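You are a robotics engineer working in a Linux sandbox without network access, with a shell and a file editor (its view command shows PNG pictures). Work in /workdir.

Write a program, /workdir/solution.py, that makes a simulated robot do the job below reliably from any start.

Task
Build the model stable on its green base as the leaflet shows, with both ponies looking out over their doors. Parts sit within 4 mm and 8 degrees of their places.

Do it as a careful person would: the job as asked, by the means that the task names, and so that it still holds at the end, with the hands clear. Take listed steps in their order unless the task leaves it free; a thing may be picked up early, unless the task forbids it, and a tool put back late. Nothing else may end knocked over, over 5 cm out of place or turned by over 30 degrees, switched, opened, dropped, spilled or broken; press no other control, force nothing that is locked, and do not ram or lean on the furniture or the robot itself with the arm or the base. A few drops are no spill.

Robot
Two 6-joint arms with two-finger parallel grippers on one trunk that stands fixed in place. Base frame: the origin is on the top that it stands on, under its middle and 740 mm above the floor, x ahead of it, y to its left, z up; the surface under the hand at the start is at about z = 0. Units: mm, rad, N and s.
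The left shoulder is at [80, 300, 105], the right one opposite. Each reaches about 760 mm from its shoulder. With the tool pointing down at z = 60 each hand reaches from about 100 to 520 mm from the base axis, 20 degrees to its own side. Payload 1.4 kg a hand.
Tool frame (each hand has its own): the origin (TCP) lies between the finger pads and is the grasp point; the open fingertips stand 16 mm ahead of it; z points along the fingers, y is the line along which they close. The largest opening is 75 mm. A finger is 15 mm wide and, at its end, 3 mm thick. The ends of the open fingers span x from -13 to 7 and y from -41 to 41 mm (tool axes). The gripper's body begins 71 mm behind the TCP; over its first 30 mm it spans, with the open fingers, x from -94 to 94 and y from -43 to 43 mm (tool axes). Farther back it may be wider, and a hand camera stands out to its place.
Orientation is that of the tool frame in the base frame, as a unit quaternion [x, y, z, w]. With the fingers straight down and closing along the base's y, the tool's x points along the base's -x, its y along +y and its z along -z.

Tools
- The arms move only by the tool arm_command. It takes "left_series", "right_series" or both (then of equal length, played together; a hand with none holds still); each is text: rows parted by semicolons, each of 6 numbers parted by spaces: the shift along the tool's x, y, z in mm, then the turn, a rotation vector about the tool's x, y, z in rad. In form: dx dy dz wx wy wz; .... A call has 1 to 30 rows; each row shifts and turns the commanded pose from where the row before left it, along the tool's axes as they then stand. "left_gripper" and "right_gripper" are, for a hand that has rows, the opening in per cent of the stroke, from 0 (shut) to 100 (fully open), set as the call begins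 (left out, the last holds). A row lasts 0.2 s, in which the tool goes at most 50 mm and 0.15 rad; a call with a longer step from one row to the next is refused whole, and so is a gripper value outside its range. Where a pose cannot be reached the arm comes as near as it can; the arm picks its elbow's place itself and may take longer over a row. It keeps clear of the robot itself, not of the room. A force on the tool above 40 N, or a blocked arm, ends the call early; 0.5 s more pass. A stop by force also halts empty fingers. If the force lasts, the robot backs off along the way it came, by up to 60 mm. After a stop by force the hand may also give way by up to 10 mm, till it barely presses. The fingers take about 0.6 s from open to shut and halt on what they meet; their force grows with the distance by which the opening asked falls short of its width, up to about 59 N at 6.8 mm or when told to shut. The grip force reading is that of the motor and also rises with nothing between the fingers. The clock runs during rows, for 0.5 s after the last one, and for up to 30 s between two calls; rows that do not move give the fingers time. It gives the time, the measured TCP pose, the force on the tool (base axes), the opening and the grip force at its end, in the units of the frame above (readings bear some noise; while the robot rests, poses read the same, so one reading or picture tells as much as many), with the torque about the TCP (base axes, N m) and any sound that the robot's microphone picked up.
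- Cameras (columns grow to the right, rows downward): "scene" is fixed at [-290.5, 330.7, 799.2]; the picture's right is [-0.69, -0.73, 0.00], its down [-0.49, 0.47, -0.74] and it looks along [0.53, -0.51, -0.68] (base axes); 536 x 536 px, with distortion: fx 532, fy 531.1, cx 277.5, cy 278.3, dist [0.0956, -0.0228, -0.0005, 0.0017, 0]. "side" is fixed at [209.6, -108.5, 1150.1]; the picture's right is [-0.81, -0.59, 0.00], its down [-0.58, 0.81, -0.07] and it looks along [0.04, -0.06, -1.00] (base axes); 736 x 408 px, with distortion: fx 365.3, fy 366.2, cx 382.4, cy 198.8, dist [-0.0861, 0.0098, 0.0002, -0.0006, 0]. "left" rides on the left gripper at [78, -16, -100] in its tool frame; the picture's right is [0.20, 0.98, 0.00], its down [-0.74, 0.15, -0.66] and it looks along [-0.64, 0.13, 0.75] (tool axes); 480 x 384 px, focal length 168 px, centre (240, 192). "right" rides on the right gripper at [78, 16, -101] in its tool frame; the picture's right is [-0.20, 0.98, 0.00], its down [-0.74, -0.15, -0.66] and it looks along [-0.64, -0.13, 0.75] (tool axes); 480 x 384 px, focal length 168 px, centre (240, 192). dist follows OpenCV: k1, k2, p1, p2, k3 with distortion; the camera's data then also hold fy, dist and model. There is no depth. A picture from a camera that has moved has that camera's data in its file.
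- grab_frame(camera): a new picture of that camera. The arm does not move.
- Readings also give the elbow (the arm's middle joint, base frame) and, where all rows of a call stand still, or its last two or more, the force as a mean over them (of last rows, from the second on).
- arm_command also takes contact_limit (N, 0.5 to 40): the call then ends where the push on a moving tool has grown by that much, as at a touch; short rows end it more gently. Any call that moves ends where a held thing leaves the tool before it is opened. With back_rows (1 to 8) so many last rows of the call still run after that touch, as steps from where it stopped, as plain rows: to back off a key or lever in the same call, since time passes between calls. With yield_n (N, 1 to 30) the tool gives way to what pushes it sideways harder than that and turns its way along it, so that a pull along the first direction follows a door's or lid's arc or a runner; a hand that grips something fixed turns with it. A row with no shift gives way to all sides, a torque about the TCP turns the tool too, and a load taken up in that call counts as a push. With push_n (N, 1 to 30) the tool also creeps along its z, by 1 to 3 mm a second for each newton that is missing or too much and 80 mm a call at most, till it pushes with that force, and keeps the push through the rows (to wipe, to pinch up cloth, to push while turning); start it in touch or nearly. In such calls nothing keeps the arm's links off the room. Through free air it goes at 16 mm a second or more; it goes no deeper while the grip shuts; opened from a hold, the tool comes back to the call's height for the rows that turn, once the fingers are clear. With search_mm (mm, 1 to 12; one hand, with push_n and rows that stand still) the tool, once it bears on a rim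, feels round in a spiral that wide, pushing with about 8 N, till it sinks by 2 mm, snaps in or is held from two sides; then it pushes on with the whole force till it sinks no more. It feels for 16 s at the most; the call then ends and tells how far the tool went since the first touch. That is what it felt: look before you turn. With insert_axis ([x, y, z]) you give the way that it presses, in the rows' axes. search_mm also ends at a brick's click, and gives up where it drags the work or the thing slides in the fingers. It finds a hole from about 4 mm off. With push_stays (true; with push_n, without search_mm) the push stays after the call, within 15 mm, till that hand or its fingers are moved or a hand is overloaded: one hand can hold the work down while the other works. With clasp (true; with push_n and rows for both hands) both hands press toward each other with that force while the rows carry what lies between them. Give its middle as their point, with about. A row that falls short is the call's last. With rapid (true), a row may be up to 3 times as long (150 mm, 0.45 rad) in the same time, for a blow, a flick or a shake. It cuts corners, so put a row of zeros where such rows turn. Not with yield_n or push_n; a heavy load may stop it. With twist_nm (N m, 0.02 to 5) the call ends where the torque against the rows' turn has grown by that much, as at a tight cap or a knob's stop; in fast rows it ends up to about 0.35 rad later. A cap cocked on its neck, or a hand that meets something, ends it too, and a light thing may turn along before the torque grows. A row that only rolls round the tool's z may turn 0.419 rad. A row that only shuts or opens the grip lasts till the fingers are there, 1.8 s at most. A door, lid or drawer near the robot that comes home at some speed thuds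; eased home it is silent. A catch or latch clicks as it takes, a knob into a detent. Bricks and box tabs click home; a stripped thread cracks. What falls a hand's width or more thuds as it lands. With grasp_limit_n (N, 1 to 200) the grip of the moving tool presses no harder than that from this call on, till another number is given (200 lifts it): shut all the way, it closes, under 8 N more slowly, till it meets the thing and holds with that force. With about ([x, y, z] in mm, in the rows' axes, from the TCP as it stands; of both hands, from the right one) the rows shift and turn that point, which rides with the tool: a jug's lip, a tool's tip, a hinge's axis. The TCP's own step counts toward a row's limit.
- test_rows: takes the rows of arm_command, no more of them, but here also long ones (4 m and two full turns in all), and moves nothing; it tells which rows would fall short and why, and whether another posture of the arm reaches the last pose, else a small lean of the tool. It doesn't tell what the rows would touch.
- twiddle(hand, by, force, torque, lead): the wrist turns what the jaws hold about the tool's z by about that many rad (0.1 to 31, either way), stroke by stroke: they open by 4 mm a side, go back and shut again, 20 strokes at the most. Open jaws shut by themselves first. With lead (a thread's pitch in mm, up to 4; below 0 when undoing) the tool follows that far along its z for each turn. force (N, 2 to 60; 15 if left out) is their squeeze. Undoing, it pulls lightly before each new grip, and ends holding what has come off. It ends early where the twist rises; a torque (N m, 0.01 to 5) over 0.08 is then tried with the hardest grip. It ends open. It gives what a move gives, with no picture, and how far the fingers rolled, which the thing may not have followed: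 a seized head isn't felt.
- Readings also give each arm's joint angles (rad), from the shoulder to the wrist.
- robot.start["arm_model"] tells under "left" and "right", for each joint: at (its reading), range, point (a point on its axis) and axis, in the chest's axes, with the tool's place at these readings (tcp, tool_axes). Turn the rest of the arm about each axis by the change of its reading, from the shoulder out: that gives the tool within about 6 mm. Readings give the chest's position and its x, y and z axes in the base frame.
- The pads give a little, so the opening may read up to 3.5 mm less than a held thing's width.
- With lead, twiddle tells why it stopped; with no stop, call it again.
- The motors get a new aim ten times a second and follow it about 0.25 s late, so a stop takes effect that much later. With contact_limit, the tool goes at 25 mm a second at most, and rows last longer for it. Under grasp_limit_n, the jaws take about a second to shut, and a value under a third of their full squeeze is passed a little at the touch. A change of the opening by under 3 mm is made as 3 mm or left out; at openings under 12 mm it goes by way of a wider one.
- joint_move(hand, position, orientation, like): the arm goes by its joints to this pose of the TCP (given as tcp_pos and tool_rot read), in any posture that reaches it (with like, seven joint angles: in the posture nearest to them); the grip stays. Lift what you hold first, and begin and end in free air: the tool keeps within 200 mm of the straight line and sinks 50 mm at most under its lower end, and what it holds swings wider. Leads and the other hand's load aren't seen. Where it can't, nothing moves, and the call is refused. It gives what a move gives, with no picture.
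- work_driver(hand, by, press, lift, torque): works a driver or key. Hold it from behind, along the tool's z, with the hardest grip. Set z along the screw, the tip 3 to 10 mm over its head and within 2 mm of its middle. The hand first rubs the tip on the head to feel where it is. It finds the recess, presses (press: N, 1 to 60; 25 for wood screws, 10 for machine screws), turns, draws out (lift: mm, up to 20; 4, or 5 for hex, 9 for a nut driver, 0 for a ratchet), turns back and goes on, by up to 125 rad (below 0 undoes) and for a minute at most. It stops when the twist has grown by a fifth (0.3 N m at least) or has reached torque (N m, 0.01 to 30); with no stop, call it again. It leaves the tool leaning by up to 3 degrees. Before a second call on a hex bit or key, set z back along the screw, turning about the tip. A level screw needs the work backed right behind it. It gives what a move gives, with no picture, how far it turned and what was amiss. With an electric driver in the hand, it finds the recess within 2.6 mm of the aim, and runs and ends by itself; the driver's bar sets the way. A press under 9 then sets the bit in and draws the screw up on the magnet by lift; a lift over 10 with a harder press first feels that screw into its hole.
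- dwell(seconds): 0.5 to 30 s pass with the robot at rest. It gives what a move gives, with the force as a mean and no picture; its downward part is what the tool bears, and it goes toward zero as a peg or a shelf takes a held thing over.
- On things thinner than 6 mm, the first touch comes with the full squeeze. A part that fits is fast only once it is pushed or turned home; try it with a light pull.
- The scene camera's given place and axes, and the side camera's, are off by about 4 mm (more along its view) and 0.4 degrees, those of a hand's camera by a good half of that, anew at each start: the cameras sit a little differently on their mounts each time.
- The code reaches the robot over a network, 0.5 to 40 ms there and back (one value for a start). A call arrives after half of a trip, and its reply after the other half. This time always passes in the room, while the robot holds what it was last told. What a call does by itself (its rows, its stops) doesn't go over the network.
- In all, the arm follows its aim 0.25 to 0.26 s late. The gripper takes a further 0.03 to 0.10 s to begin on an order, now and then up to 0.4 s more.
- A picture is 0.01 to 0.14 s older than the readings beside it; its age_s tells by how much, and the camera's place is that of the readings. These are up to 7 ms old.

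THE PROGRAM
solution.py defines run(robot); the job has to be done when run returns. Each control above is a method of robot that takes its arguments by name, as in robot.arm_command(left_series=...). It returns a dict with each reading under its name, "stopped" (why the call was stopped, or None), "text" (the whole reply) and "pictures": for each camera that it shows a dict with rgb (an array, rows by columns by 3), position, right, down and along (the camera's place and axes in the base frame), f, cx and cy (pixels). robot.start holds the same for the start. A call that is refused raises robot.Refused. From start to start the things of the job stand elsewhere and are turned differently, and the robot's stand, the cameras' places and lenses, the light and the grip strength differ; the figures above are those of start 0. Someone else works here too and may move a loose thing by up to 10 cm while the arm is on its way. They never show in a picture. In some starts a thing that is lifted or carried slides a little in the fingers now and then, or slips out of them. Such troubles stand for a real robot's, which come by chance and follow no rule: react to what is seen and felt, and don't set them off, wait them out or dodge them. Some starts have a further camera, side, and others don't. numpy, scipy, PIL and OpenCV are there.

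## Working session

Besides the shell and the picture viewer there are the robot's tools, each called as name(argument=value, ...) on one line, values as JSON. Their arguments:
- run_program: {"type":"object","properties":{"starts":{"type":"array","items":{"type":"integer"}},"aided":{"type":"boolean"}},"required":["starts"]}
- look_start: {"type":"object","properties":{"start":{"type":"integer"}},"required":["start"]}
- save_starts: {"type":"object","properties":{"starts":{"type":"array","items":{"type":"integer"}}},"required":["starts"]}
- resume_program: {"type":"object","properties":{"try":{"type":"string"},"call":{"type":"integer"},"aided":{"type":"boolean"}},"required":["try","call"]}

Start 0 reads:
time: 0.0
left_tcp_pos: [398.4, 294.7, 125.4]
left_tool_rot: [-0.002, 1.0, -0.006, -0.003]
left_wrist_force: [1.1, 0.6, 0.3]
left_ft_torque: [0.0, 0.02, -0.01]
left_opening: 75.0
left_gripper_force: 0.0
left_joint angles: [0.009, 0.44, 0.0, 1.286, 1.421, 1.559, 0.012]
left_elbow: [191.9, 299.0, 344.0]
right_tcp_pos: [397.0, -295.0, 123.8]
right_tool_rot: [-0.001, 1.0, 0.006, -0.008]
right_wrist_force: [-0.8, 0.0, 0.0]
right_ft_torque: [0.01, -0.02, -0.01]
right_opening: 75.0
right_gripper_force: 0.0
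right_joint angles: [0.009, 0.445, 0.0, 1.288, 1.426, 1.559, 0.007]
right_elbow: [193.9, -299.0, 342.8]
chest position: [-0.1, -0.1, 105.0]
chest axes: [[1.0, 0.0, 0.0], [0.0, 1.0, 0.0], [0.0, 0.0, 1.0]]
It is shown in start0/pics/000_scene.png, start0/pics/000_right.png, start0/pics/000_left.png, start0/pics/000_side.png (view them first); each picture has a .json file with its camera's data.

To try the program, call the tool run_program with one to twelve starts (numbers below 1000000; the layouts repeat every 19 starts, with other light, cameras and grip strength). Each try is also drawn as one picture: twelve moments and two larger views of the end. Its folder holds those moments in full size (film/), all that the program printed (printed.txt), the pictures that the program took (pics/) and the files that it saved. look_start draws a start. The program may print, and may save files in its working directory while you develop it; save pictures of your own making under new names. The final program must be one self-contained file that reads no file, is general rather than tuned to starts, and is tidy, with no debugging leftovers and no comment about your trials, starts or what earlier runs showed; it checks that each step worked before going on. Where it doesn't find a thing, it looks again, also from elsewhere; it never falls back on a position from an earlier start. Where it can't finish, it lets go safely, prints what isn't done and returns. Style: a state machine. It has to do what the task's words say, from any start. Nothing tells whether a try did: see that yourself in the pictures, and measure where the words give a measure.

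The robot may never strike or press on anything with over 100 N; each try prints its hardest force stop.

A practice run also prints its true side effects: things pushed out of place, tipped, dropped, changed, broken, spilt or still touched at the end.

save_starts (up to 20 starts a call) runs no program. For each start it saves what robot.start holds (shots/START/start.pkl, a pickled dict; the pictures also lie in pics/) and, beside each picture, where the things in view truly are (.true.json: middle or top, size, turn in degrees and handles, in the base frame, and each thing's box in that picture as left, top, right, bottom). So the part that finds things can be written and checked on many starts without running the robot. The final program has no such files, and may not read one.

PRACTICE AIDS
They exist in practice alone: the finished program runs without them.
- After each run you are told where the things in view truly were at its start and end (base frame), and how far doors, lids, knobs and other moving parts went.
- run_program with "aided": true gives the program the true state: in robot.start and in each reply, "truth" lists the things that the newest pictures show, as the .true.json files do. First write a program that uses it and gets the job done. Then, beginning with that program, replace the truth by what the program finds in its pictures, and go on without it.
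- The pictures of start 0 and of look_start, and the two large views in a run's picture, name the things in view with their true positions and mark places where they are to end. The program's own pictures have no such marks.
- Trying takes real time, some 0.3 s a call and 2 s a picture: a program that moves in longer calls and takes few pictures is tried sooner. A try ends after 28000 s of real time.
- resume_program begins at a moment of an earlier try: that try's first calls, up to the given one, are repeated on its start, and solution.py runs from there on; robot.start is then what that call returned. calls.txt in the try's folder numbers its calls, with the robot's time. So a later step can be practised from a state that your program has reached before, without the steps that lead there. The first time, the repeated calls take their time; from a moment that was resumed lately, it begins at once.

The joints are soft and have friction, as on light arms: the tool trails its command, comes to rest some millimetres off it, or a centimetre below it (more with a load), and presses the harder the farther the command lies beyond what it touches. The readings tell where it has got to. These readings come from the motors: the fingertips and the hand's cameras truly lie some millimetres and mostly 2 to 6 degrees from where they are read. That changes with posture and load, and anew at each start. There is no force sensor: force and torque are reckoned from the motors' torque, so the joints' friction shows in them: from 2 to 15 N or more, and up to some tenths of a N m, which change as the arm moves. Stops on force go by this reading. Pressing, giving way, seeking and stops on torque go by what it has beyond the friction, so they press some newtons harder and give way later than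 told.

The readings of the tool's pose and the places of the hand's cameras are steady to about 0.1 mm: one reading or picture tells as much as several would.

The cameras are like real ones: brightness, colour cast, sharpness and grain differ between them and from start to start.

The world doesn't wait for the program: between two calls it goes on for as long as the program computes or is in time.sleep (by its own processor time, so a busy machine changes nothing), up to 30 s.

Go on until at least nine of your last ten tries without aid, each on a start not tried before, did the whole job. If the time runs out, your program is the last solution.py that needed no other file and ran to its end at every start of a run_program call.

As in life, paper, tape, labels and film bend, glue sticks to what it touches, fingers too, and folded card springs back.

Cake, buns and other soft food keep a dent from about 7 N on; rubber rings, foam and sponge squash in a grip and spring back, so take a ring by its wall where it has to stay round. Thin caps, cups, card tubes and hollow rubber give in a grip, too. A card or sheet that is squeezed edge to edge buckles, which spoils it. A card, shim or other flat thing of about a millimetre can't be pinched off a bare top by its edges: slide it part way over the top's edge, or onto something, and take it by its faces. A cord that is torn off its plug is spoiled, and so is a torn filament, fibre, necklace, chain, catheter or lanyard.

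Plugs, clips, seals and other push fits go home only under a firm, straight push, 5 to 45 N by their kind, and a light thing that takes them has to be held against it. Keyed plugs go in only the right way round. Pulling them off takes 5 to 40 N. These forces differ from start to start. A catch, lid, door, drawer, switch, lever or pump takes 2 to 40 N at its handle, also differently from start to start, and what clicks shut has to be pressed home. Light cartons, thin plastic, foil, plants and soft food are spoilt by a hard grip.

```bash
cd /workdir; ls -laR . | head -50; cat start0/pics/*.json; nproc; free -g; python3 -c "import cv2, scipy, numpy; print(cv2.__version__, scipy.__version__, numpy.__version__)"; python3 --version
```

```text
.:
total 16
drwxr-xr-x  4 agent agent 4096 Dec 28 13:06 .
drwxr-xr-x 22 root  root  4096 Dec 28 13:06 ..
drwxr-xr-x  2 agent agent 4096 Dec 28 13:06 pics
drwxr-xr-x  3 agent agent 4096 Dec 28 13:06 start0

./pics:
total 8
drwxr-xr-x 2 agent agent 4096 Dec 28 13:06 .
drwxr-xr-x 4 agent agent 4096 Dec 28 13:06 ..

./start0:
total 12
drwxr-xr-x 3 agent agent 4096 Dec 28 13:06 .
drwxr-xr-x 4 agent agent 4096 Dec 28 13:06 ..
drwxr-xr-x 2 agent agent 4096 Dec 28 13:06 pics

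./start0/pics:
total 1480
drwxr-xr-x 2 agent agent   4096 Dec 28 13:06 .
drwxr-xr-x 3 agent agent   4096 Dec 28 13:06 ..
-rw-r--r-- 1 agent agent    195 Jan  1  1970 000_left.json
-rw-r--r-- 1 agent agent 263915 Jan  1  1970 000_left.png
-rw-r--r-- 1 agent agent    197 Jan  1  1970 000_right.json
-rw-r--r-- 1 agent agent 232837 Jan  1  1970 000_right.png
-rw-r--r-- 1 agent agent    276 Jan  1  1970 000_scene.json
-rw-r--r-- 1 agent agent 475631 Jan  1  1970 000_scene.png
-rw-r--r-- 1 agent agent    274 Jan  1  1970 000_side.json
-rw-r--r-- 1 agent agent 509806 Jan  1  1970 000_side.png
{"position": [322.2, 279.2, 226.3], "right": [-0.2075, 0.9782, -0.0096], "down": [0.7413, 0.1637, 0.6509], "along": [0.6383, 0.128, -0.7591], "f": 167.6, "cx": 240.0, "cy": 192.0, "age_s": 0.113}{"position": [320.5, -280.8, 225.8], "right": [0.2005, 0.9796, 0.0087], "down": [0.7499, -0.1592, 0.6422], "along": [0.6306, -0.1222, -0.7665], "f": 167.6, "cx": 240.0, "cy": 192.0, "age_s": 0.089}{"position": [-290.5, 330.7, 799.2], "right": [-0.6872, -0.7265, 0.0], "down": [-0.4923, 0.4657, -0.7353], "along": [0.5342, -0.5053, -0.6777], "f": 532.0, "cx": 277.5, "cy": 278.3, "fy": 531.1, "dist": [0.0956, -0.0228, -0.0005, 0.0017, 0], "model": "radial", "age_s": 0.088}{"position": [209.6, -108.5, 1150.1], "right": [-0.8103, -0.586, 0.0], "down": [-0.5845, 0.8082, -0.0716], "along": [0.042, -0.058, -0.9974], "f": 365.3, "cx": 382.4, "cy": 198.8, "fy": 366.2, "dist": [-0.0861, 0.0098, 0.0002, -0.0006, 0], "model": "radial", "age_s": 0.103}2
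               total        used        free      shared  buff/cache   available
Mem:               3           0           3           0           0           3
Swap:              0           0           0
4.12.0 1.16.1 2.3.5
Python 3.13.15
```

View /workdir/start0/pics/000_scene.png

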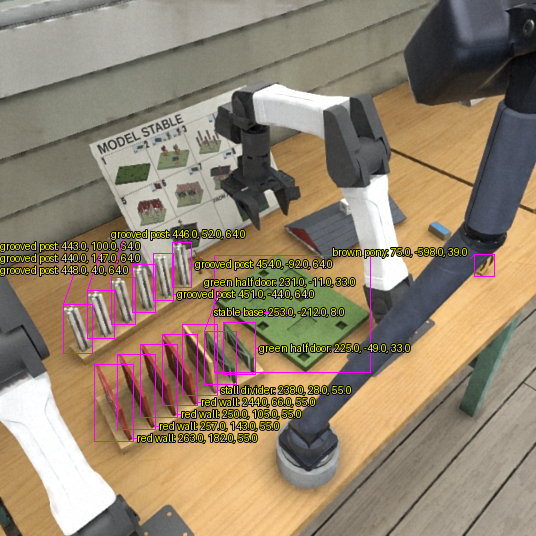

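View /workdir/start0/pics/000_side.png

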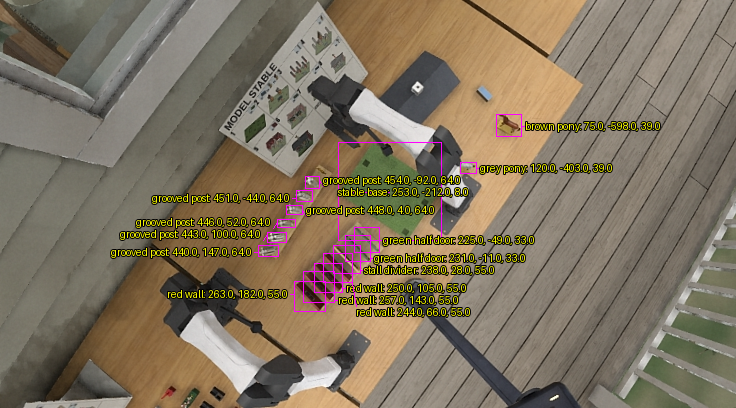

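View /workdir/start0/pics/000_left.png

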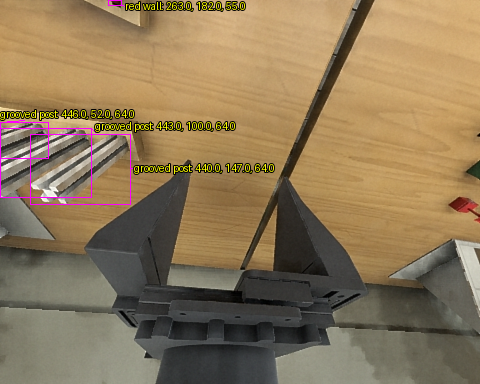

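View /workdir/start0/pics/000_right.png

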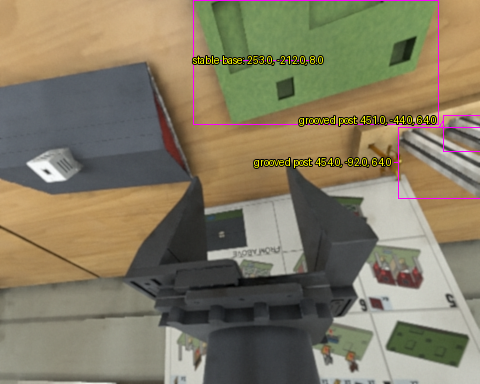

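save_starts(starts=[0,1,2,3,4,5,6,7,8,9,10,11,12,13,14,15,16,17,18])

```text
shots/0: start.pkl, pics/000_scene.true.json, pics/000_right.true.json, pics/000_left.true.json, pics/000_side.true.json
shots/1: start.pkl, pics/000_scene.true.json, pics/000_right.true.json, pics/000_left.true.json, pics/000_side.true.json
shots/2: start.pkl, pics/000_scene.true.json, pics/000_right.true.json, pics/000_left.true.json, pics/000_side.true.json
shots/3: start.pkl, pics/000_scene.true.json, pics/000_right.true.json, pics/000_left.true.json, pics/000_side.true.json
shots/4: start.pkl, pics/000_scene.true.json, pics/000_right.true.json, pics/000_left.true.json, pics/000_side.true.json
shots/5: start.pkl, pics/000_scene.true.json, pics/000_right.true.json, pics/000_left.true.json, pics/000_side.true.json
shots/6: start.pkl, pics/000_scene.true.json, pics/000_right.true.json, pics/000_left.true.json, pics/000_side.true.json
shots/7: start.pkl, pics/000_scene.true.json, pics/000_right.true.json, pics/000_left.true.json, pics/000_side.true.json
shots/8: start.pkl, pics/000_scene.true.json, pics/000_right.true.json, pics/000_left.true.json, pics/000_side.true.json
shots/9: start.pkl, pics/000_scene.true.json, pics/000_right.true.json, pics/000_left.true.json, pics/000_side.true.json
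shots/10: start.pkl, pics/000_scene.true.json, pics/000_right.true.json, pics/000_left.true.json, pics/000_side.true.json
shots/11: start.pkl, pics/000_scene.true.json, pics/000_right.true.json, pics/000_left.true.json, pics/000_side.true.json
shots/12: start.pkl, pics/000_scene.true.json, pics/000_right.true.json, pics/000_left.true.json, pics/000_side.true.json
shots/13: start.pkl, pics/000_scene.true.json, pics/000_right.true.json, pics/000_left.true.json, pics/000_side.true.json
shots/14: start.pkl, pics/000_scene.true.json, pics/000_right.true.json, pics/000_left.true.json, pics/000_side.true.json
start 15: the simulator could not run this start; take another
shots/16: start.pkl, pics/000_scene.true.json, pics/000_right.true.json, pics/000_left.true.json, pics/000_side.true.json
shots/17: start.pkl, pics/000_scene.true.json, pics/000_right.true.json, pics/000_left.true.json, pics/000_side.true.json
shots/18: start.pkl, pics/000_scene.true.json, pics/000_right.true.json, pics/000_left.true.json, pics/000_side.true.json
```

```bash
cd /workdir; ls shots/0 shots/0/pics; for f in shots/0/pics/*.true.json; do echo $f; cat $f; echo; done; python3 -c "
import pickle
s=pickle.load(open('shots/0/start.pkl','rb'))
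for k,v in s.items():
    if k=='pictures':
        for c,p in v.items(): print(c,{a:(b if a!='rgb' else b.shape) for a,b in p.items()})
    else: print(k,repr(v))
"
```

```text
shots/0:
pics
start.pkl

shots/0/pics:
000_left.json
000_left.png
000_left.true.json
000_right.json
000_right.png
000_right.true.json
000_scene.json
000_scene.png
000_scene.true.json
000_side.json
000_side.png
000_side.true.json
shots/0/pics/000_left.true.json
{"time_s": 0.0, "things": [{"name": "stable base", "centre": [253.0, -212.0, 8.0], "size": [260.0, 194.0, 16.0], "yaw": 2.0, "tilt": 0, "foot_top_z": [0.0, 16.0]}, {"name": "grooved post", "centre": [440.0, 147.0, 64.0], "size": [18.0, 18.0, 117.0], "yaw": -87.0, "tilt": 0, "foot_top_z": [5.0, 122.0], "box": [30, 134, 130, 204]}, {"name": "grooved post", "centre": [443.0, 100.0, 64.0], "size": [18.0, 18.0, 117.0], "yaw": -87.0, "tilt": 0, "foot_top_z": [5.0, 122.0], "box": [0, 128, 91, 197]}, {"name": "grooved post", "centre": [446.0, 52.0, 64.0], "size": [18.0, 18.0, 117.0], "yaw": -87.0, "tilt": 0, "foot_top_z": [5.0, 122.0], "box": [0, 122, 48, 158]}, {"name": "grooved post", "centre": [448.0, 4.0, 64.0], "size": [18.0, 18.0, 117.0], "yaw": -87.0, "tilt": 0, "foot_top_z": [5.0, 122.0]}, {"name": "grooved post", "centre": [451.0, -44.0, 64.0], "size": [18.0, 18.0, 117.0], "yaw": -87.0, "tilt": 0, "foot_top_z": [5.0, 122.0]}, {"name": "grooved post", "centre": [454.0, -92.0, 64.0], "size": [18.0, 18.0, 117.0], "yaw": -87.0, "tilt": 0, "foot_top_z": [5.0, 122.0]}, {"name": "red wall", "centre": [263.0, 182.0, 55.0], "size": [101.0, 5.0, 100.0], "yaw": -9.0, "tilt": 0, "foot_top_z": [5.0, 105.0], "box": [108, 0, 121, 5]}, {"name": "red wall", "centre": [257.0, 143.0, 55.0], "size": [101.0, 5.0, 100.0], "yaw": -9.0, "tilt": 0, "foot_top_z":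 [5.0, 105.0]}, {"name": "red wall", "centre": [250.0, 105.0, 55.0], "size": [101.0, 5.0, 100.0], "yaw": -9.0, "tilt": 0, "foot_top_z": [5.0, 105.0]}, {"name": "red wall", "centre": [244.0, 66.0, 55.0], "size": [101.0, 5.0, 100.0], "yaw": -9.0, "tilt": 0, "foot_top_z": [5.0, 105.0]}, {"name": "stall divider", "centre": [238.0, 28.0, 55.0], "size": [101.0, 5.0, 100.0], "yaw": -9.0, "tilt": 0, "foot_top_z": [5.0, 105.0]}, {"name": "green half door", "centre": [231.0, -11.0, 33.0], "size": [101.0, 5.0, 56.0], "yaw": -9.0, "tilt": 0, "foot_top_z": [5.0, 61.0]}, {"name": "green half door", "centre": [225.0, -49.0, 33.0], "size": [101.0, 5.0, 56.0], "yaw": -9.0, "tilt": 0, "foot_top_z": [5.0, 61.0]}, {"name": "brown pony", "centre": [75.0, -598.0, 39.0], "size": [84.0, 28.0, 79.0], "yaw": 6.0, "tilt": 0, "foot_top_z": [0.0, 79.0]}, {"name": "grey pony", "centre": [120.0, -403.0, 39.0], "size": [84.0, 28.0, 79.0], "yaw": 29.0, "tilt": 0, "foot_top_z": [0.0, 79.0]}]}
shots/0/pics/000_right.true.json
{"time_s": 0.0, "things": [{"name": "stable base", "centre": [253.0, -212.0, 8.0], "size": [260.0, 194.0, 16.0], "yaw": 2.0, "tilt": 0, "foot_top_z": [0.0, 16.0], "box": [193, 0, 438, 124]}, {"name": "grooved post", "centre": [440.0, 147.0, 64.0], "size": [18.0, 18.0, 117.0], "yaw": -87.0, "tilt": 0, "foot_top_z": [5.0, 122.0]}, {"name": "grooved post", "centre": [443.0, 100.0, 64.0], "size": [18.0, 18.0, 117.0], "yaw": -87.0, "tilt": 0, "foot_top_z": [5.0, 122.0]}, {"name": "grooved post", "centre": [446.0, 52.0, 64.0], "size": [18.0, 18.0, 117.0], "yaw": -87.0, "tilt": 0, "foot_top_z": [5.0, 122.0]}, {"name": "grooved post", "centre": [448.0, 4.0, 64.0], "size": [18.0, 18.0, 117.0], "yaw": -87.0, "tilt": 0, "foot_top_z": [5.0, 122.0]}, {"name": "grooved post", "centre": [451.0, -44.0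, 64.0], "size": [18.0, 18.0, 117.0], "yaw": -87.0, "tilt": 0, "foot_top_z": [5.0, 122.0], "box": [443, 115, 480, 151]}, {"name": "grooved post", "centre": [454.0, -92.0, 64.0], "size": [18.0, 18.0, 117.0], "yaw": -87.0, "tilt": 0, "foot_top_z": [5.0, 122.0], "box": [398, 127, 480, 198]}, {"name": "red wall", "centre": [263.0, 182.0, 55.0], "size": [101.0, 5.0, 100.0], "yaw": -9.0, "tilt": 0, "foot_top_z": [5.0, 105.0]}, {"name": "red wall", "centre": [257.0, 143.0, 55.0], "size": [101.0, 5.0, 100.0], "yaw": -9.0, "tilt": 0, "foot_top_z": [5.0, 105.0]}, {"name": "red wall", "centre": [250.0, 105.0, 55.0], "size": [101.0, 5.0, 100.0], "yaw": -9.0, "tilt": 0, "foot_top_z": [5.0, 105.0]}, {"name": "red wall", "centre": [244.0, 66.0, 55.0], "size": [101.0, 5.0, 100.0], "yaw": -9.0, "tilt": 0, "foot_top_z": [5.0, 105.0]}, {"name": "stall divider", "centre": [238.0, 28.0, 55.0], "size": [101.0, 5.0, 100.0], "yaw": -9.0, "tilt": 0, "foot_top_z": [5.0, 105.0]}, {"name": "green half door", "centre": [231.0, -11.0, 33.0], "size": [101.0, 5.0, 56.0], "yaw": -9.0, "tilt": 0, "foot_top_z": [5.0, 61.0]}, {"name": "green half door", "centre": [225.0, -49.0, 33.0], "size": [101.0, 5.0, 56.0], "yaw": -9.0, "tilt": 0, "foot_top_z": [5.0, 61.0]}, {"name": "brown pony", "centre": [75.0, -598.0, 39.0], "size": [84.0, 28.0, 79.0], "yaw": 6.0, "tilt": 0, "foot_top_z": [0.0, 79.0]}, {"name": "grey pony", "centre": [120.0, -403.0, 39.0], "size": [84.0, 28.0, 79.0], "yaw": 29.0, "tilt": 0, "foot_top_z": [0.0, 79.0]}]}
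shots/0/pics/000_scene.true.json
{"time_s": 0.0, "things": [{"name": "stable base", "centre": [253.0, -212.0, 8.0], "size": [260.0, 194.0, 16.0], "yaw": 2.0, "tilt": 0, "foot_top_z": [0.0, 16.0], "box": [214, 255, 370, 372]}, {"name": "grooved post", "centre": [440.0, 147.0, 64.0], "size": [18.0, 18.0, 117.0], "yaw": -87.0, "tilt": 0, "foot_top_z": [5.0, 122.0], "box": [63, 304, 92, 353]}, {"name": "grooved post", "centre": [443.0, 100.0, 64.0], "size": [18.0, 18.0, 117.0], "yaw": -87.0, "tilt": 0, "foot_top_z": [5.0, 122.0], "box": [87, 290, 114, 338]}, {"name": "grooved post", "centre": [446.0, 52.0, 64.0], "size": [18.0, 18.0, 117.0], "yaw": -87.0, "tilt": 0, "foot_top_z": [5.0, 122.0], "box": [111, 277, 135, 324]}, {"name": "grooved post", "centre": [448.0, 4.0, 64.0], "size": [18.0, 18.0, 117.0], "yaw": -87.0, "tilt": 0, "foot_top_z": [5.0, 122.0], "box": [132, 264, 155, 312]}, {"name": "grooved post", "centre": [451.0, -44.0, 64.0], "size": [18.0, 18.0, 117.0], "yaw": -87.0, "tilt": 0, "foot_top_z": [5.0, 122.0], "box": [153, 253, 173, 300]}, {"name": "grooved post", "centre": [454.0, -92.0, 64.0], "size": [18.0, 18.0, 117.0], "yaw": -87.0, "tilt": 0, "foot_top_z": [5.0, 122.0], "box": [172, 242, 191, 287]}, {"name": "red wall", "centre": [263.0, 182.0, 55.0], "size": [101.0, 5.0, 100.0], "yaw": -9.0, "tilt": 0, "foot_top_z": [5.0, 105.0], "box": [94, 364, 133, 441]}, {"name": "red wall", "centre": [257.0, 143.0, 55.0], "size": [101.0, 5.0, 100.0], "yaw": -9.0, "tilt": 0, "foot_top_z": [5.0, 105.0], "box": [117, 354, 155, 429]}, {"name": "red wall", "centre": [250.0, 105.0, 55.0], "size": [101.0, 5.0, 100.0], "yaw": -9.0, "tilt": 0, "foot_top_z": [5.0, 105.0], "box": [140, 344, 177, 417]}, {"name": "red wall", "centre": [244.0, 66.0, 55.0], "size": [101.0, 5.0, 100.0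], "yaw": -9.0, "tilt": 0, "foot_top_z": [5.0, 105.0], "box": [162, 334, 197, 405]}, {"name": "stall divider", "centre": [238.0, 28.0, 55.0], "size": [101.0, 5.0, 100.0], "yaw": -9.0, "tilt": 0, "foot_top_z": [5.0, 105.0], "box": [182, 324, 217, 395]}, {"name": "green half door", "centre": [231.0, -11.0, 33.0], "size": [101.0, 5.0, 56.0], "yaw": -9.0, "tilt": 0, "foot_top_z": [5.0, 61.0], "box": [204, 331, 236, 384]}, {"name": "green half door", "centre": [225.0, -49.0, 33.0], "size": [101.0, 5.0, 56.0], "yaw": -9.0, "tilt": 0, "foot_top_z": [5.0, 61.0], "box": [223, 322, 255, 374]}, {"name": "brown pony", "centre": [75.0, -598.0, 39.0], "size": [84.0, 28.0, 79.0], "yaw": 6.0, "tilt": 0, "foot_top_z": [0.0, 79.0], "box": [474, 254, 494, 276]}, {"name": "grey pony", "centre": [120.0, -403.0, 39.0], "size": [84.0, 28.0, 79.0], "yaw": 29.0, "tilt": 0, "foot_top_z": [0.0, 79.0]}]}
shots/0/pics/000_side.true.json
{"time_s": 0.0, "things": [{"name": "stable base", "centre": [253.0, -212.0, 8.0], "size": [260.0, 194.0, 16.0], "yaw": 2.0, "tilt": 0, "foot_top_z": [0.0, 16.0], "box": [338, 142, 441, 240]}, {"name": "grooved post", "centre": [440.0, 147.0, 64.0], "size": [18.0, 18.0, 117.0], "yaw": -87.0, "tilt": 0, "foot_top_z": [5.0, 122.0], "box": [258, 245, 278, 256]}, {"name": "grooved post", "centre": [443.0, 100.0, 64.0], "size": [18.0, 18.0, 117.0], "yaw": -87.0, "tilt": 0, "foot_top_z": [5.0, 122.0], "box": [267, 232, 286, 242]}, {"name": "grooved post", "centre": [446.0, 52.0, 64.0], "size": [18.0, 18.0, 117.0], "yaw": -87.0, "tilt": 0, "foot_top_z": [5.0, 122.0], "box": [277, 219, 295, 227]}, {"name": "grooved post", "centre": [448.0, 4.0, 64.0], "size": [18.0, 18.0, 117.0], "yaw": -87.0, "tilt": 0, "foot_top_z": [5.0, 122.0], "box": [286, 205, 302, 214]}, {"name": "grooved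 post", "centre": [451.0, -44.0, 64.0], "size": [18.0, 18.0, 117.0], "yaw": -87.0, "tilt": 0, "foot_top_z": [5.0, 122.0], "box": [296, 190, 312, 201]}, {"name": "grooved post", "centre": [454.0, -92.0, 64.0], "size": [18.0, 18.0, 117.0], "yaw": -87.0, "tilt": 0, "foot_top_z": [5.0, 122.0], "box": [305, 176, 319, 188]}, {"name": "red wall", "centre": [263.0, 182.0, 55.0], "size": [101.0, 5.0, 100.0], "yaw": -9.0, "tilt": 0, "foot_top_z": [5.0, 105.0], "box": [294, 281, 325, 311]}, {"name": "red wall", "centre": [257.0, 143.0, 55.0], "size": [101.0, 5.0, 100.0], "yaw": -9.0, "tilt": 0, "foot_top_z": [5.0, 105.0], "box": [303, 271, 334, 302]}, {"name": "red wall", "centre": [250.0, 105.0, 55.0], "size": [101.0, 5.0, 100.0], "yaw": -9.0, "tilt": 0, "foot_top_z": [5.0, 105.0], "box": [314, 263, 342, 292]}, {"name": "red wall", "centre": [244.0, 66.0, 55.0], "size": [101.0, 5.0, 100.0], "yaw": -9.0, "tilt": 0, "foot_top_z": [5.0, 105.0], "box": [323, 253, 352, 282]}, {"name": "stall divider", "centre": [238.0, 28.0, 55.0], "size": [101.0, 5.0, 100.0], "yaw": -9.0, "tilt": 0, "foot_top_z": [5.0, 105.0], "box": [333, 245, 360, 273]}, {"name": "green half door", "centre": [231.0, -11.0, 33.0], "size": [101.0, 5.0, 56.0], "yaw": -9.0, "tilt": 0, "foot_top_z": [5.0, 61.0], "box": [345, 235, 370, 261]}, {"name": "green half door", "centre": [225.0, -49.0, 33.0], "size": [101.0, 5.0, 56.0], "yaw": -9.0, "tilt": 0, "foot_top_z": [5.0, 61.0], "box": [354, 227, 379, 252]}, {"name": "brown pony", "centre": [75.0, -598.0, 39.0], "size": [84.0, 28.0, 79.0], "yaw": 6.0, "tilt": 0, "foot_top_z": [0.0, 79.0], "box": [496, 114, 521, 136]}, {"name": "grey pony", "centre": [120.0, -403.0, 39.0], "size": [84.0, 28.0, 79.0], "yaw": 29.0, "tilt": 0, "foot_top_z": [0.0, 79.0], "box": [460, 162, 476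, 173]}]}
stopped None
text 'time: 0.0\nleft_tcp_pos: [398.4, 294.7, 125.4]\nleft_tool_rot: [-0.002, 1.0, -0.006, -0.003]\nleft_wrist_force: [1.1, 0.6, 0.3]\nleft_ft_torque: [0.0, 0.02, -0.01]\nleft_opening: 75.0\nleft_gripper_force: 0.0\nleft_joint angles: [0.009, 0.44, 0.0, 1.286, 1.421, 1.559, 0.012]\nleft_elbow: [191.9, 299.0, 344.0]\nright_tcp_pos: [397.0, -295.0, 123.8]\nright_tool_rot: [-0.001, 1.0, 0.006, -0.008]\nright_wrist_force: [-0.8, 0.0, 0.0]\nright_ft_torque: [0.01, -0.02, -0.01]\nright_opening: 75.0\nright_gripper_force: 0.0\nright_joint angles: [0.009, 0.445, 0.0, 1.288, 1.426, 1.559, 0.007]\nright_elbow: [193.9, -299.0, 342.8]\nchest position: [-0.1, -0.1, 105.0]\nchest axes: [[1.0, 0.0, 0.0], [0.0, 1.0, 0.0], [0.0, 0.0, 1.0]]'
time 0.0
left_tcp_pos [398.4, 294.7, 125.4]
left_tool_rot [-0.002, 1.0, -0.006, -0.003]
left_wrist_force [1.1, 0.6, 0.3]
left_ft_torque [0.0, 0.02, -0.01]
left_opening 75.0
left_gripper_force 0.0
left_joint angles [0.009, 0.44, 0.0, 1.286, 1.421, 1.559, 0.012]
left_elbow [191.9, 299.0, 344.0]
right_tcp_pos [397.0, -295.0, 123.8]
right_tool_rot [-0.001, 1.0, 0.006, -0.008]
right_wrist_force [-0.8, 0.0, 0.0]
right_ft_torque [0.01, -0.02, -0.01]
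right_opening 75.0
right_gripper_force 0.0
right_joint angles [0.009, 0.445, 0.0, 1.288, 1.426, 1.559, 0.007]
right_elbow [193.9, -299.0, 342.8]
chest position [-0.1, -0.1, 105.0]
chest axes [[1.0, 0.0, 0.0], [0.0, 1.0, 0.0], [0.0, 0.0, 1.0]]
scene {'position': array([-290.5,  330.7,  799.2]), 'right': array([-0.6872, -0.7265,  0.    ]), 'down': array([-0.4923,  0.4657, -0.7353]), 'along': array([ 0.5342, -0.5053, -0.6777]), 'f': 532.0, 'cx': 277.5, 'cy': 278.3, 'fy': 531.1, 'dist': array([ 0.0956, -0.0228, -0.0005,  0.0017,  0.    ]), 'model': 'radial', 'age_s': 0.088, 'rgb': (536, 536, 3)}
right {'position': array([ 320.5, -280.8,  225.8]), 'right': array([0.2005, 0.9796, 0.0087]), 'down': array([ 0.7499, -0.1592,  0.6422]), 'along': array([ 0.6306, -0.1222, -0.7665]), 'f': 167.6, 'cx': 240.0, 'cy': 192.0, 'age_s': 0.089, 'rgb': (384, 480, 3)}
left {'position': array([322.2, 279.2, 226.3]), 'right': array([-0.2075,  0.9782, -0.0096]), 'down': array([0.7413, 0.1637, 0.6509]), 'along': array([ 0.6383,  0.128 , -0.7591]), 'f': 167.6, 'cx': 240.0, 'cy': 192.0, 'age_s': 0.113, 'rgb': (384, 480, 3)}
side {'position': array([ 209.6, -108.5, 1150.1]), 'right': array([-0.8103, -0.586 ,  0.    ]), 'down': array([-0.5845,  0.8082, -0.0716]), 'along': array([ 0.042 , -0.058 , -0.9974]), 'f': 365.3, 'cx': 382.4, 'cy': 198.8, 'fy': 366.2, 'dist': array([-0.0861,  0.0098,  0.0002, -0.0006,  0.    ]), 'model': 'radial', 'age_s': 0.103, 'rgb': (408, 736, 3)}
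arm_model {'left': {'at': [0.00873, 0.44017, 0.0, 1.28543, 1.4207, 1.55928, 0.01187], 'range': [[-2.58309, 3.01942], [-1.53589, 2.05949], [0.0, 0.0], [0.03491, 3.05433], [-1.53589, 1.53589], [0.03491, 3.10669], [-2.05949, 2.05949]], 'point': [[60.0, 300.0, -40.9], [80.0, 299.8, 0.0], [80.0, 299.8, 0.0], [192.5, 298.8, 238.9], [443.8, 296.6, 260.4], [482.9, 296.3, 186.2], [443.3, 296.2, 151.1]], 'axis': [[0.0, 0.0, -1.0], [0.0087, 1.0, 0.0], [0.0, 0.0, 0.0], [0.0087, 1.0, 0.0], [0.0087, 1.0, 0.0], [1.0, -0.0087, -0.0047], [0.0048, 0.0115, 0.9999]], 'slides': [False, False, False, False, False, False, False], 'tcp': [398.6, 294.6, 20.3], 'tool_axes': [[-1.0, -0.0032, 0.0048], [-0.0033, 0.9999, -0.0115], [-0.0048, -0.0115, -0.9999]]}, 'right': {'at': [0.0082, 0.44471, 0.0, 1.28718, 1.42576, 1.5591, 0.00628], 'range': [[-2.58309, 3.01942], [-1.53589, 2.05949], [0.0, 0.0], [0.03491, 3.05433], [-1.53589, 1.53589], [0.03491, 3.10669], [-2.05949, 2.05949]], 'point': [[60.0, -300.0, -40.9], [80.0, -299.8, 0.0], [80.0, -299.8, 0.0], [193.6, -298.9, 238.4], [445.0, -296.8, 258.3], [483.3, -296.5, 183.6], [443.2, -296.5, 149.0]], 'axis': [[0.0, 0.0, 1.0], [-0.0082, 1.0, 0.0], [0.0, 0.0, 0.0], [-0.0082, 1.0, 0.0], [-0.0082, 1.0, 0.0], [-0.9998, -0.0082, 0.0161], [-0.0162, 0.0115, -0.9998]], 'slides': [False, False, False, False, False, False, False], 'tcp': [397.1, -295.0, 18.7], 'tool_axes': [[-0.9999, -0.0019, 0.0162], [-0.0017, 0.9999, 0.0115], [-0.0162, 0.0115, -0.9998]]}}
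```

```bash
cd /workdir; mkdir -p tmp; cat > tmp/mont.py <<'E'
import cv2, numpy as np, sys, os
def mont(files, cols, size=None, out='tmp/m.png'):
    ims=[]
    for f in files:
        im=cv2.imread(f) if isinstance(f,str) else f
        if im is None: im=np.zeros((10,10,3),np.uint8)
        if size:
            s=min(size[0]/im.shape[1], size[1]/im.shape[0])
            im=cv2.resize(im,None,fx=s,fy=s,interpolation=cv2.INTER_AREA if s<1 else cv2.INTER_CUBIC)
        ims.append(im)
    W=max(i.shape[1] for i in ims);H=max(i.shape[0] for i in ims)
    rows=(len(ims)+cols-1)//cols
    M=np.zeros((rows*H,cols*W,3),np.uint8)
    for k,i in enumerate(ims):
        r,c=divmod(k,cols); M[r*H:r*H+i.shape[0],c*W:c*W+i.shape[1]]=i
    cv2.imwrite(out,M)
E
python3 -c "
import sys; sys.path.insert(0,'tmp')
from mont import *
import pickle, json
S=[s for s in range(19) if s!=15]
for s in S:
    d=pickle.load(open(f'shots/{s}/start.pkl','rb'))
    print(s,{c:(p['rgb'].shape[:2],p['f'],np.round(p['position']).tolist()) for c,p in d['pictures'].items() if c in('scene','side')})
    t=json.load(open(f'shots/{s}/pics/000_scene.true.json'))['things']
    print('   ',[(x['name'][:12],[int(v) for v in x['centre'][:2]],int(x['yaw'])) for x in t if True][0:2],[(x['name'][:12],[int(v) for v in x['centre'][:2]],int(x['yaw'])) for x in t][6:8],[(x['name'][:12],[int(v) for v in x['centre'][:2]],int(x['yaw'])) for x in t][13:])
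mont([f'shots/{s}/pics/000_scene.png' for s in S[:9]],3,(600,540),'tmp/m1.png')
mont([f'shots/{s}/pics/000_scene.png' for s in S[9:]],3,(600,540),'tmp/m2.png')
"
```

```text
0 {'scene': ((536, 536), 532.0, [-290.0, 331.0, 799.0]), 'side': ((408, 736), 365.3, [210.0, -108.0, 1150.0])}
    [('stable base', [253, -212], 2), ('grooved post', [440, 147], -87)] [('grooved post', [454, -92], -87), ('red wall', [263, 182], -9)] [('green half d', [225, -49], -9), ('brown pony', [75, -598], 6), ('grey pony', [120, -403], 29)]
1 {'scene': ((536, 536), 559.9, [-389.0, 368.0, 711.0]), 'side': ((408, 736), 527.6, [17.0, -237.0, 1208.0])}
    [('stable base', [279, -263], -160), ('grooved post', [427, 248], -97)] [('grooved post', [396, 10], -97), ('red wall', [287, 186], -9)] [('green half d', [252, -46], -9), ('brown pony', [240, -471], 30), ('grey pony', [290, -578], 31)]
2 {'scene': ((536, 536), 471.7, [-101.0, -390.0, 881.0]), 'side': ((408, 736), 360.5, [31.0, 541.0, 1088.0])}
    [('stable base', [320, 210], -176), ('grooved post', [436, 710], -94)] [('grooved post', [418, 471], -94), ('red wall', [212, 676], 12)] [('green half d', [261, 447], 12), ('brown pony', [119, -109], -122), ('grey pony', [112, 44], 35)]
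3 {'scene': ((536, 536), 730.5, [93.0, -1387.0, 1497.0]), 'side': ((408, 736), 357.4, [56.0, 92.0, 1171.0])}
    [('stable base', [360, -158], 177), ('grooved post', [474, 296], -100)] [('grooved post', [431, 60], -100), ('red wall', [277, 276], -16)] [('green half d', [210, 51], -16), ('brown pony', [321, -427], -6), ('grey pony', [193, -544], -74)]
4 {'scene': ((536, 536), 670.9, [-196.0, 214.0, 1049.0]), 'side': ((408, 736), 517.8, [-236.0, -1141.0, 441.0])}
    [('stable base', [282, -316], 13), ('grooved post', [377, 129], -91)] [('grooved post', [373, -111], -91), ('red wall', [176, 81], 22)] [('green half d', [264, -135], 22), ('brown pony', [128, -533], -57), ('grey pony', [189, -669], -105)]
5 {'scene': ((536, 536), 401.3, [443.0, 828.0, 987.0]), 'side': ((408, 736), 513.2, [-13.0, 183.0, 1169.0])}
    [('stable base', [269, 246], -89), ('grooved post', [487, 667], -104)] [('grooved post', [427, 435], -104), ('red wall', [159, 683], 32)] [('green half d', [285, 486], 32), ('brown pony', [163, 67], 176), ('grey pony', [342, 3], -166)]
6 {'scene': ((536, 536), 676.2, [-651.0, -1038.0, 1508.0]), 'side': ((408, 736), 527.6, [-71.0, -400.0, 1175.0])}
    [('stable base', [291, -253], -89), ('grooved post', [407, 237], -80)] [('grooved post', [447, 0], -80), ('red wall', [260, 180], -3)] [('green half d', [246, -54], -3), ('brown pony', [190, -448], -78), ('grey pony', [301, -583], 142)]
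7 {'scene': ((536, 536), 730.5, [-292.0, 397.0, 849.0]), 'side': ((408, 736), 527.6, [-74.0, -355.0, 1168.0])}
    [('stable base', [412, -298], -92), ('grooved post', [370, 211], -94)] [('grooved post', [352, -28], -94), ('red wall', [140, 69], 23)] [('green half d', [230, -147], 23), ('brown pony', [249, -415], -117), ('grey pony', [217, -259], -43)]
8 {'scene': ((536, 536), 581.2, [29.0, -356.0, 988.0]), 'side': ((408, 736), 486.5, [391.0, 534.0, 1107.0])}
    [('stable base', [279, 204], -86), ('grooved post', [328, 670], -86)] [('grooved post', [343, 430], -86), ('red wall', [170, 623], 13)] [('green half d', [223, 395], 13), ('brown pony', [333, -12], -135), ('grey pony', [83, 105], 176)]
9 {'scene': ((536, 536), 404.7, [-273.0, -886.0, 740.0]), 'side': ((408, 736), 458.3, [-12.0, -220.0, 1154.0])}
    [('stable base', [321, -255], 178), ('grooved post', [363, 157], -66)] [('grooved post', [461, -62], -66), ('red wall', [138, 128], 12)] [('green half d', [186, -101], 12), ('brown pony', [150, -437], 101), ('grey pony', [225, -553], -62)]
10 {'scene': ((536, 536), 538.7, [-195.0, -964.0, 1310.0]), 'side': ((408, 736), 527.6, [-308.0, -1513.0, 390.0])}
    [('stable base', [332, -263], 88), ('grooved post', [479, 190], -107)] [('grooved post', [410, -40], -107), ('red wall', [253, 192], 7)] [('green half d', [280, -40], 7), ('brown pony', [208, -491], -25), ('grey pony', [349, -654], 37)]
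11 {'scene': ((536, 536), 730.5, [-414.0, -1376.0, 1381.0]), 'side': ((408, 736), 330.9, [260.0, -86.0, 1230.0])}
    [('stable base', [306, -240], -179), ('grooved post', [473, 195], -91)] [('grooved post', [467, -45], -91), ('red wall', [263, 221], 8)] [('green half d', [295, -11], 8), ('brown pony', [494, -263], 90), ('grey pony', [201, -511], 173)]
12 {'scene': ((536, 536), 714.7, [-90.0, -45.0, 1542.0]), 'side': ((408, 736), 514.4, [646.0, -79.0, 1210.0])}
    [('stable base', [271, -263], 11), ('grooved post', [449, 172], -94)] [('grooved post', [433, -67], -94), ('red wall', [205, 143], 19)] [('green half d', [282, -78], 19), ('brown pony', [475, -288], 3), ('grey pony', [271, -548], -122)]
13 {'scene': ((536, 536), 626.1, [16.0, 357.0, 1006.0]), 'side': ((408, 736), 527.6, [-105.0, -470.0, 1488.0])}
    [('stable base', [314, -250], -98), ('grooved post', [445, 211], -93)] [('grooved post', [431, -28], -93), ('red wall', [290, 162], 1)] [('green half d', [295, -72], 1), ('brown pony', [291, -513], -81), ('grey pony', [109, -469], -79)]
14 {'scene': ((536, 536), 583.1, [61.0, -384.0, 1042.0]), 'side': ((408, 736), 364.6, [-9.0, 483.0, 1164.0])}
    [('stable base', [349, 221], -170), ('grooved post', [402, 660], -88)] [('grooved post', [411, 420], -88), ('red wall', [206, 686], 22)] [('green half d', [293, 469], 22), ('brown pony', [173, -130], 126), ('grey pony', [158, -22], -179)]
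16 {'scene': ((536, 536), 626.4, [-252.0, 367.0, 867.0]), 'side': ((408, 736), 527.6, [-101.0, -441.0, 1518.0])}
    [('stable base', [353, -239], -180), ('grooved post', [397, 190], -81)] [('grooved post', [436, -47], -81), ('red wall', [280, 156], -9)] [('green half d', [244, -75], -9), ('brown pony', [221, -482], -89), ('grey pony', [162, -343], 91)]
17 {'scene': ((536, 536), 448.7, [-136.0, -531.0, 795.0]), 'side': ((408, 736), 410.2, [42.0, 370.0, 1160.0])}
    [('stable base', [309, 169], -170), ('grooved post', [405, 681], -84)] [('grooved post', [430, 442], -84), ('red wall', [163, 624], 17)] [('green half d', [231, 400], 17), ('brown pony', [170, -11], -12), ('grey pony', [102, 85], -83)]
18 {'scene': ((536, 536), 400.6, [439.0, 752.0, 1017.0]), 'side': ((408, 736), 527.6, [-304.0, 251.0, 1469.0])}
    [('stable base', [292, 186], 179), ('grooved post', [313, 700], -80)] [('grooved post', [356, 464], -80), ('red wall', [97, 632], 21)] [('green half d', [180, 413], 21), ('brown pony', [138, -6], 146), ('grey pony', [140, -212], -120)]
```

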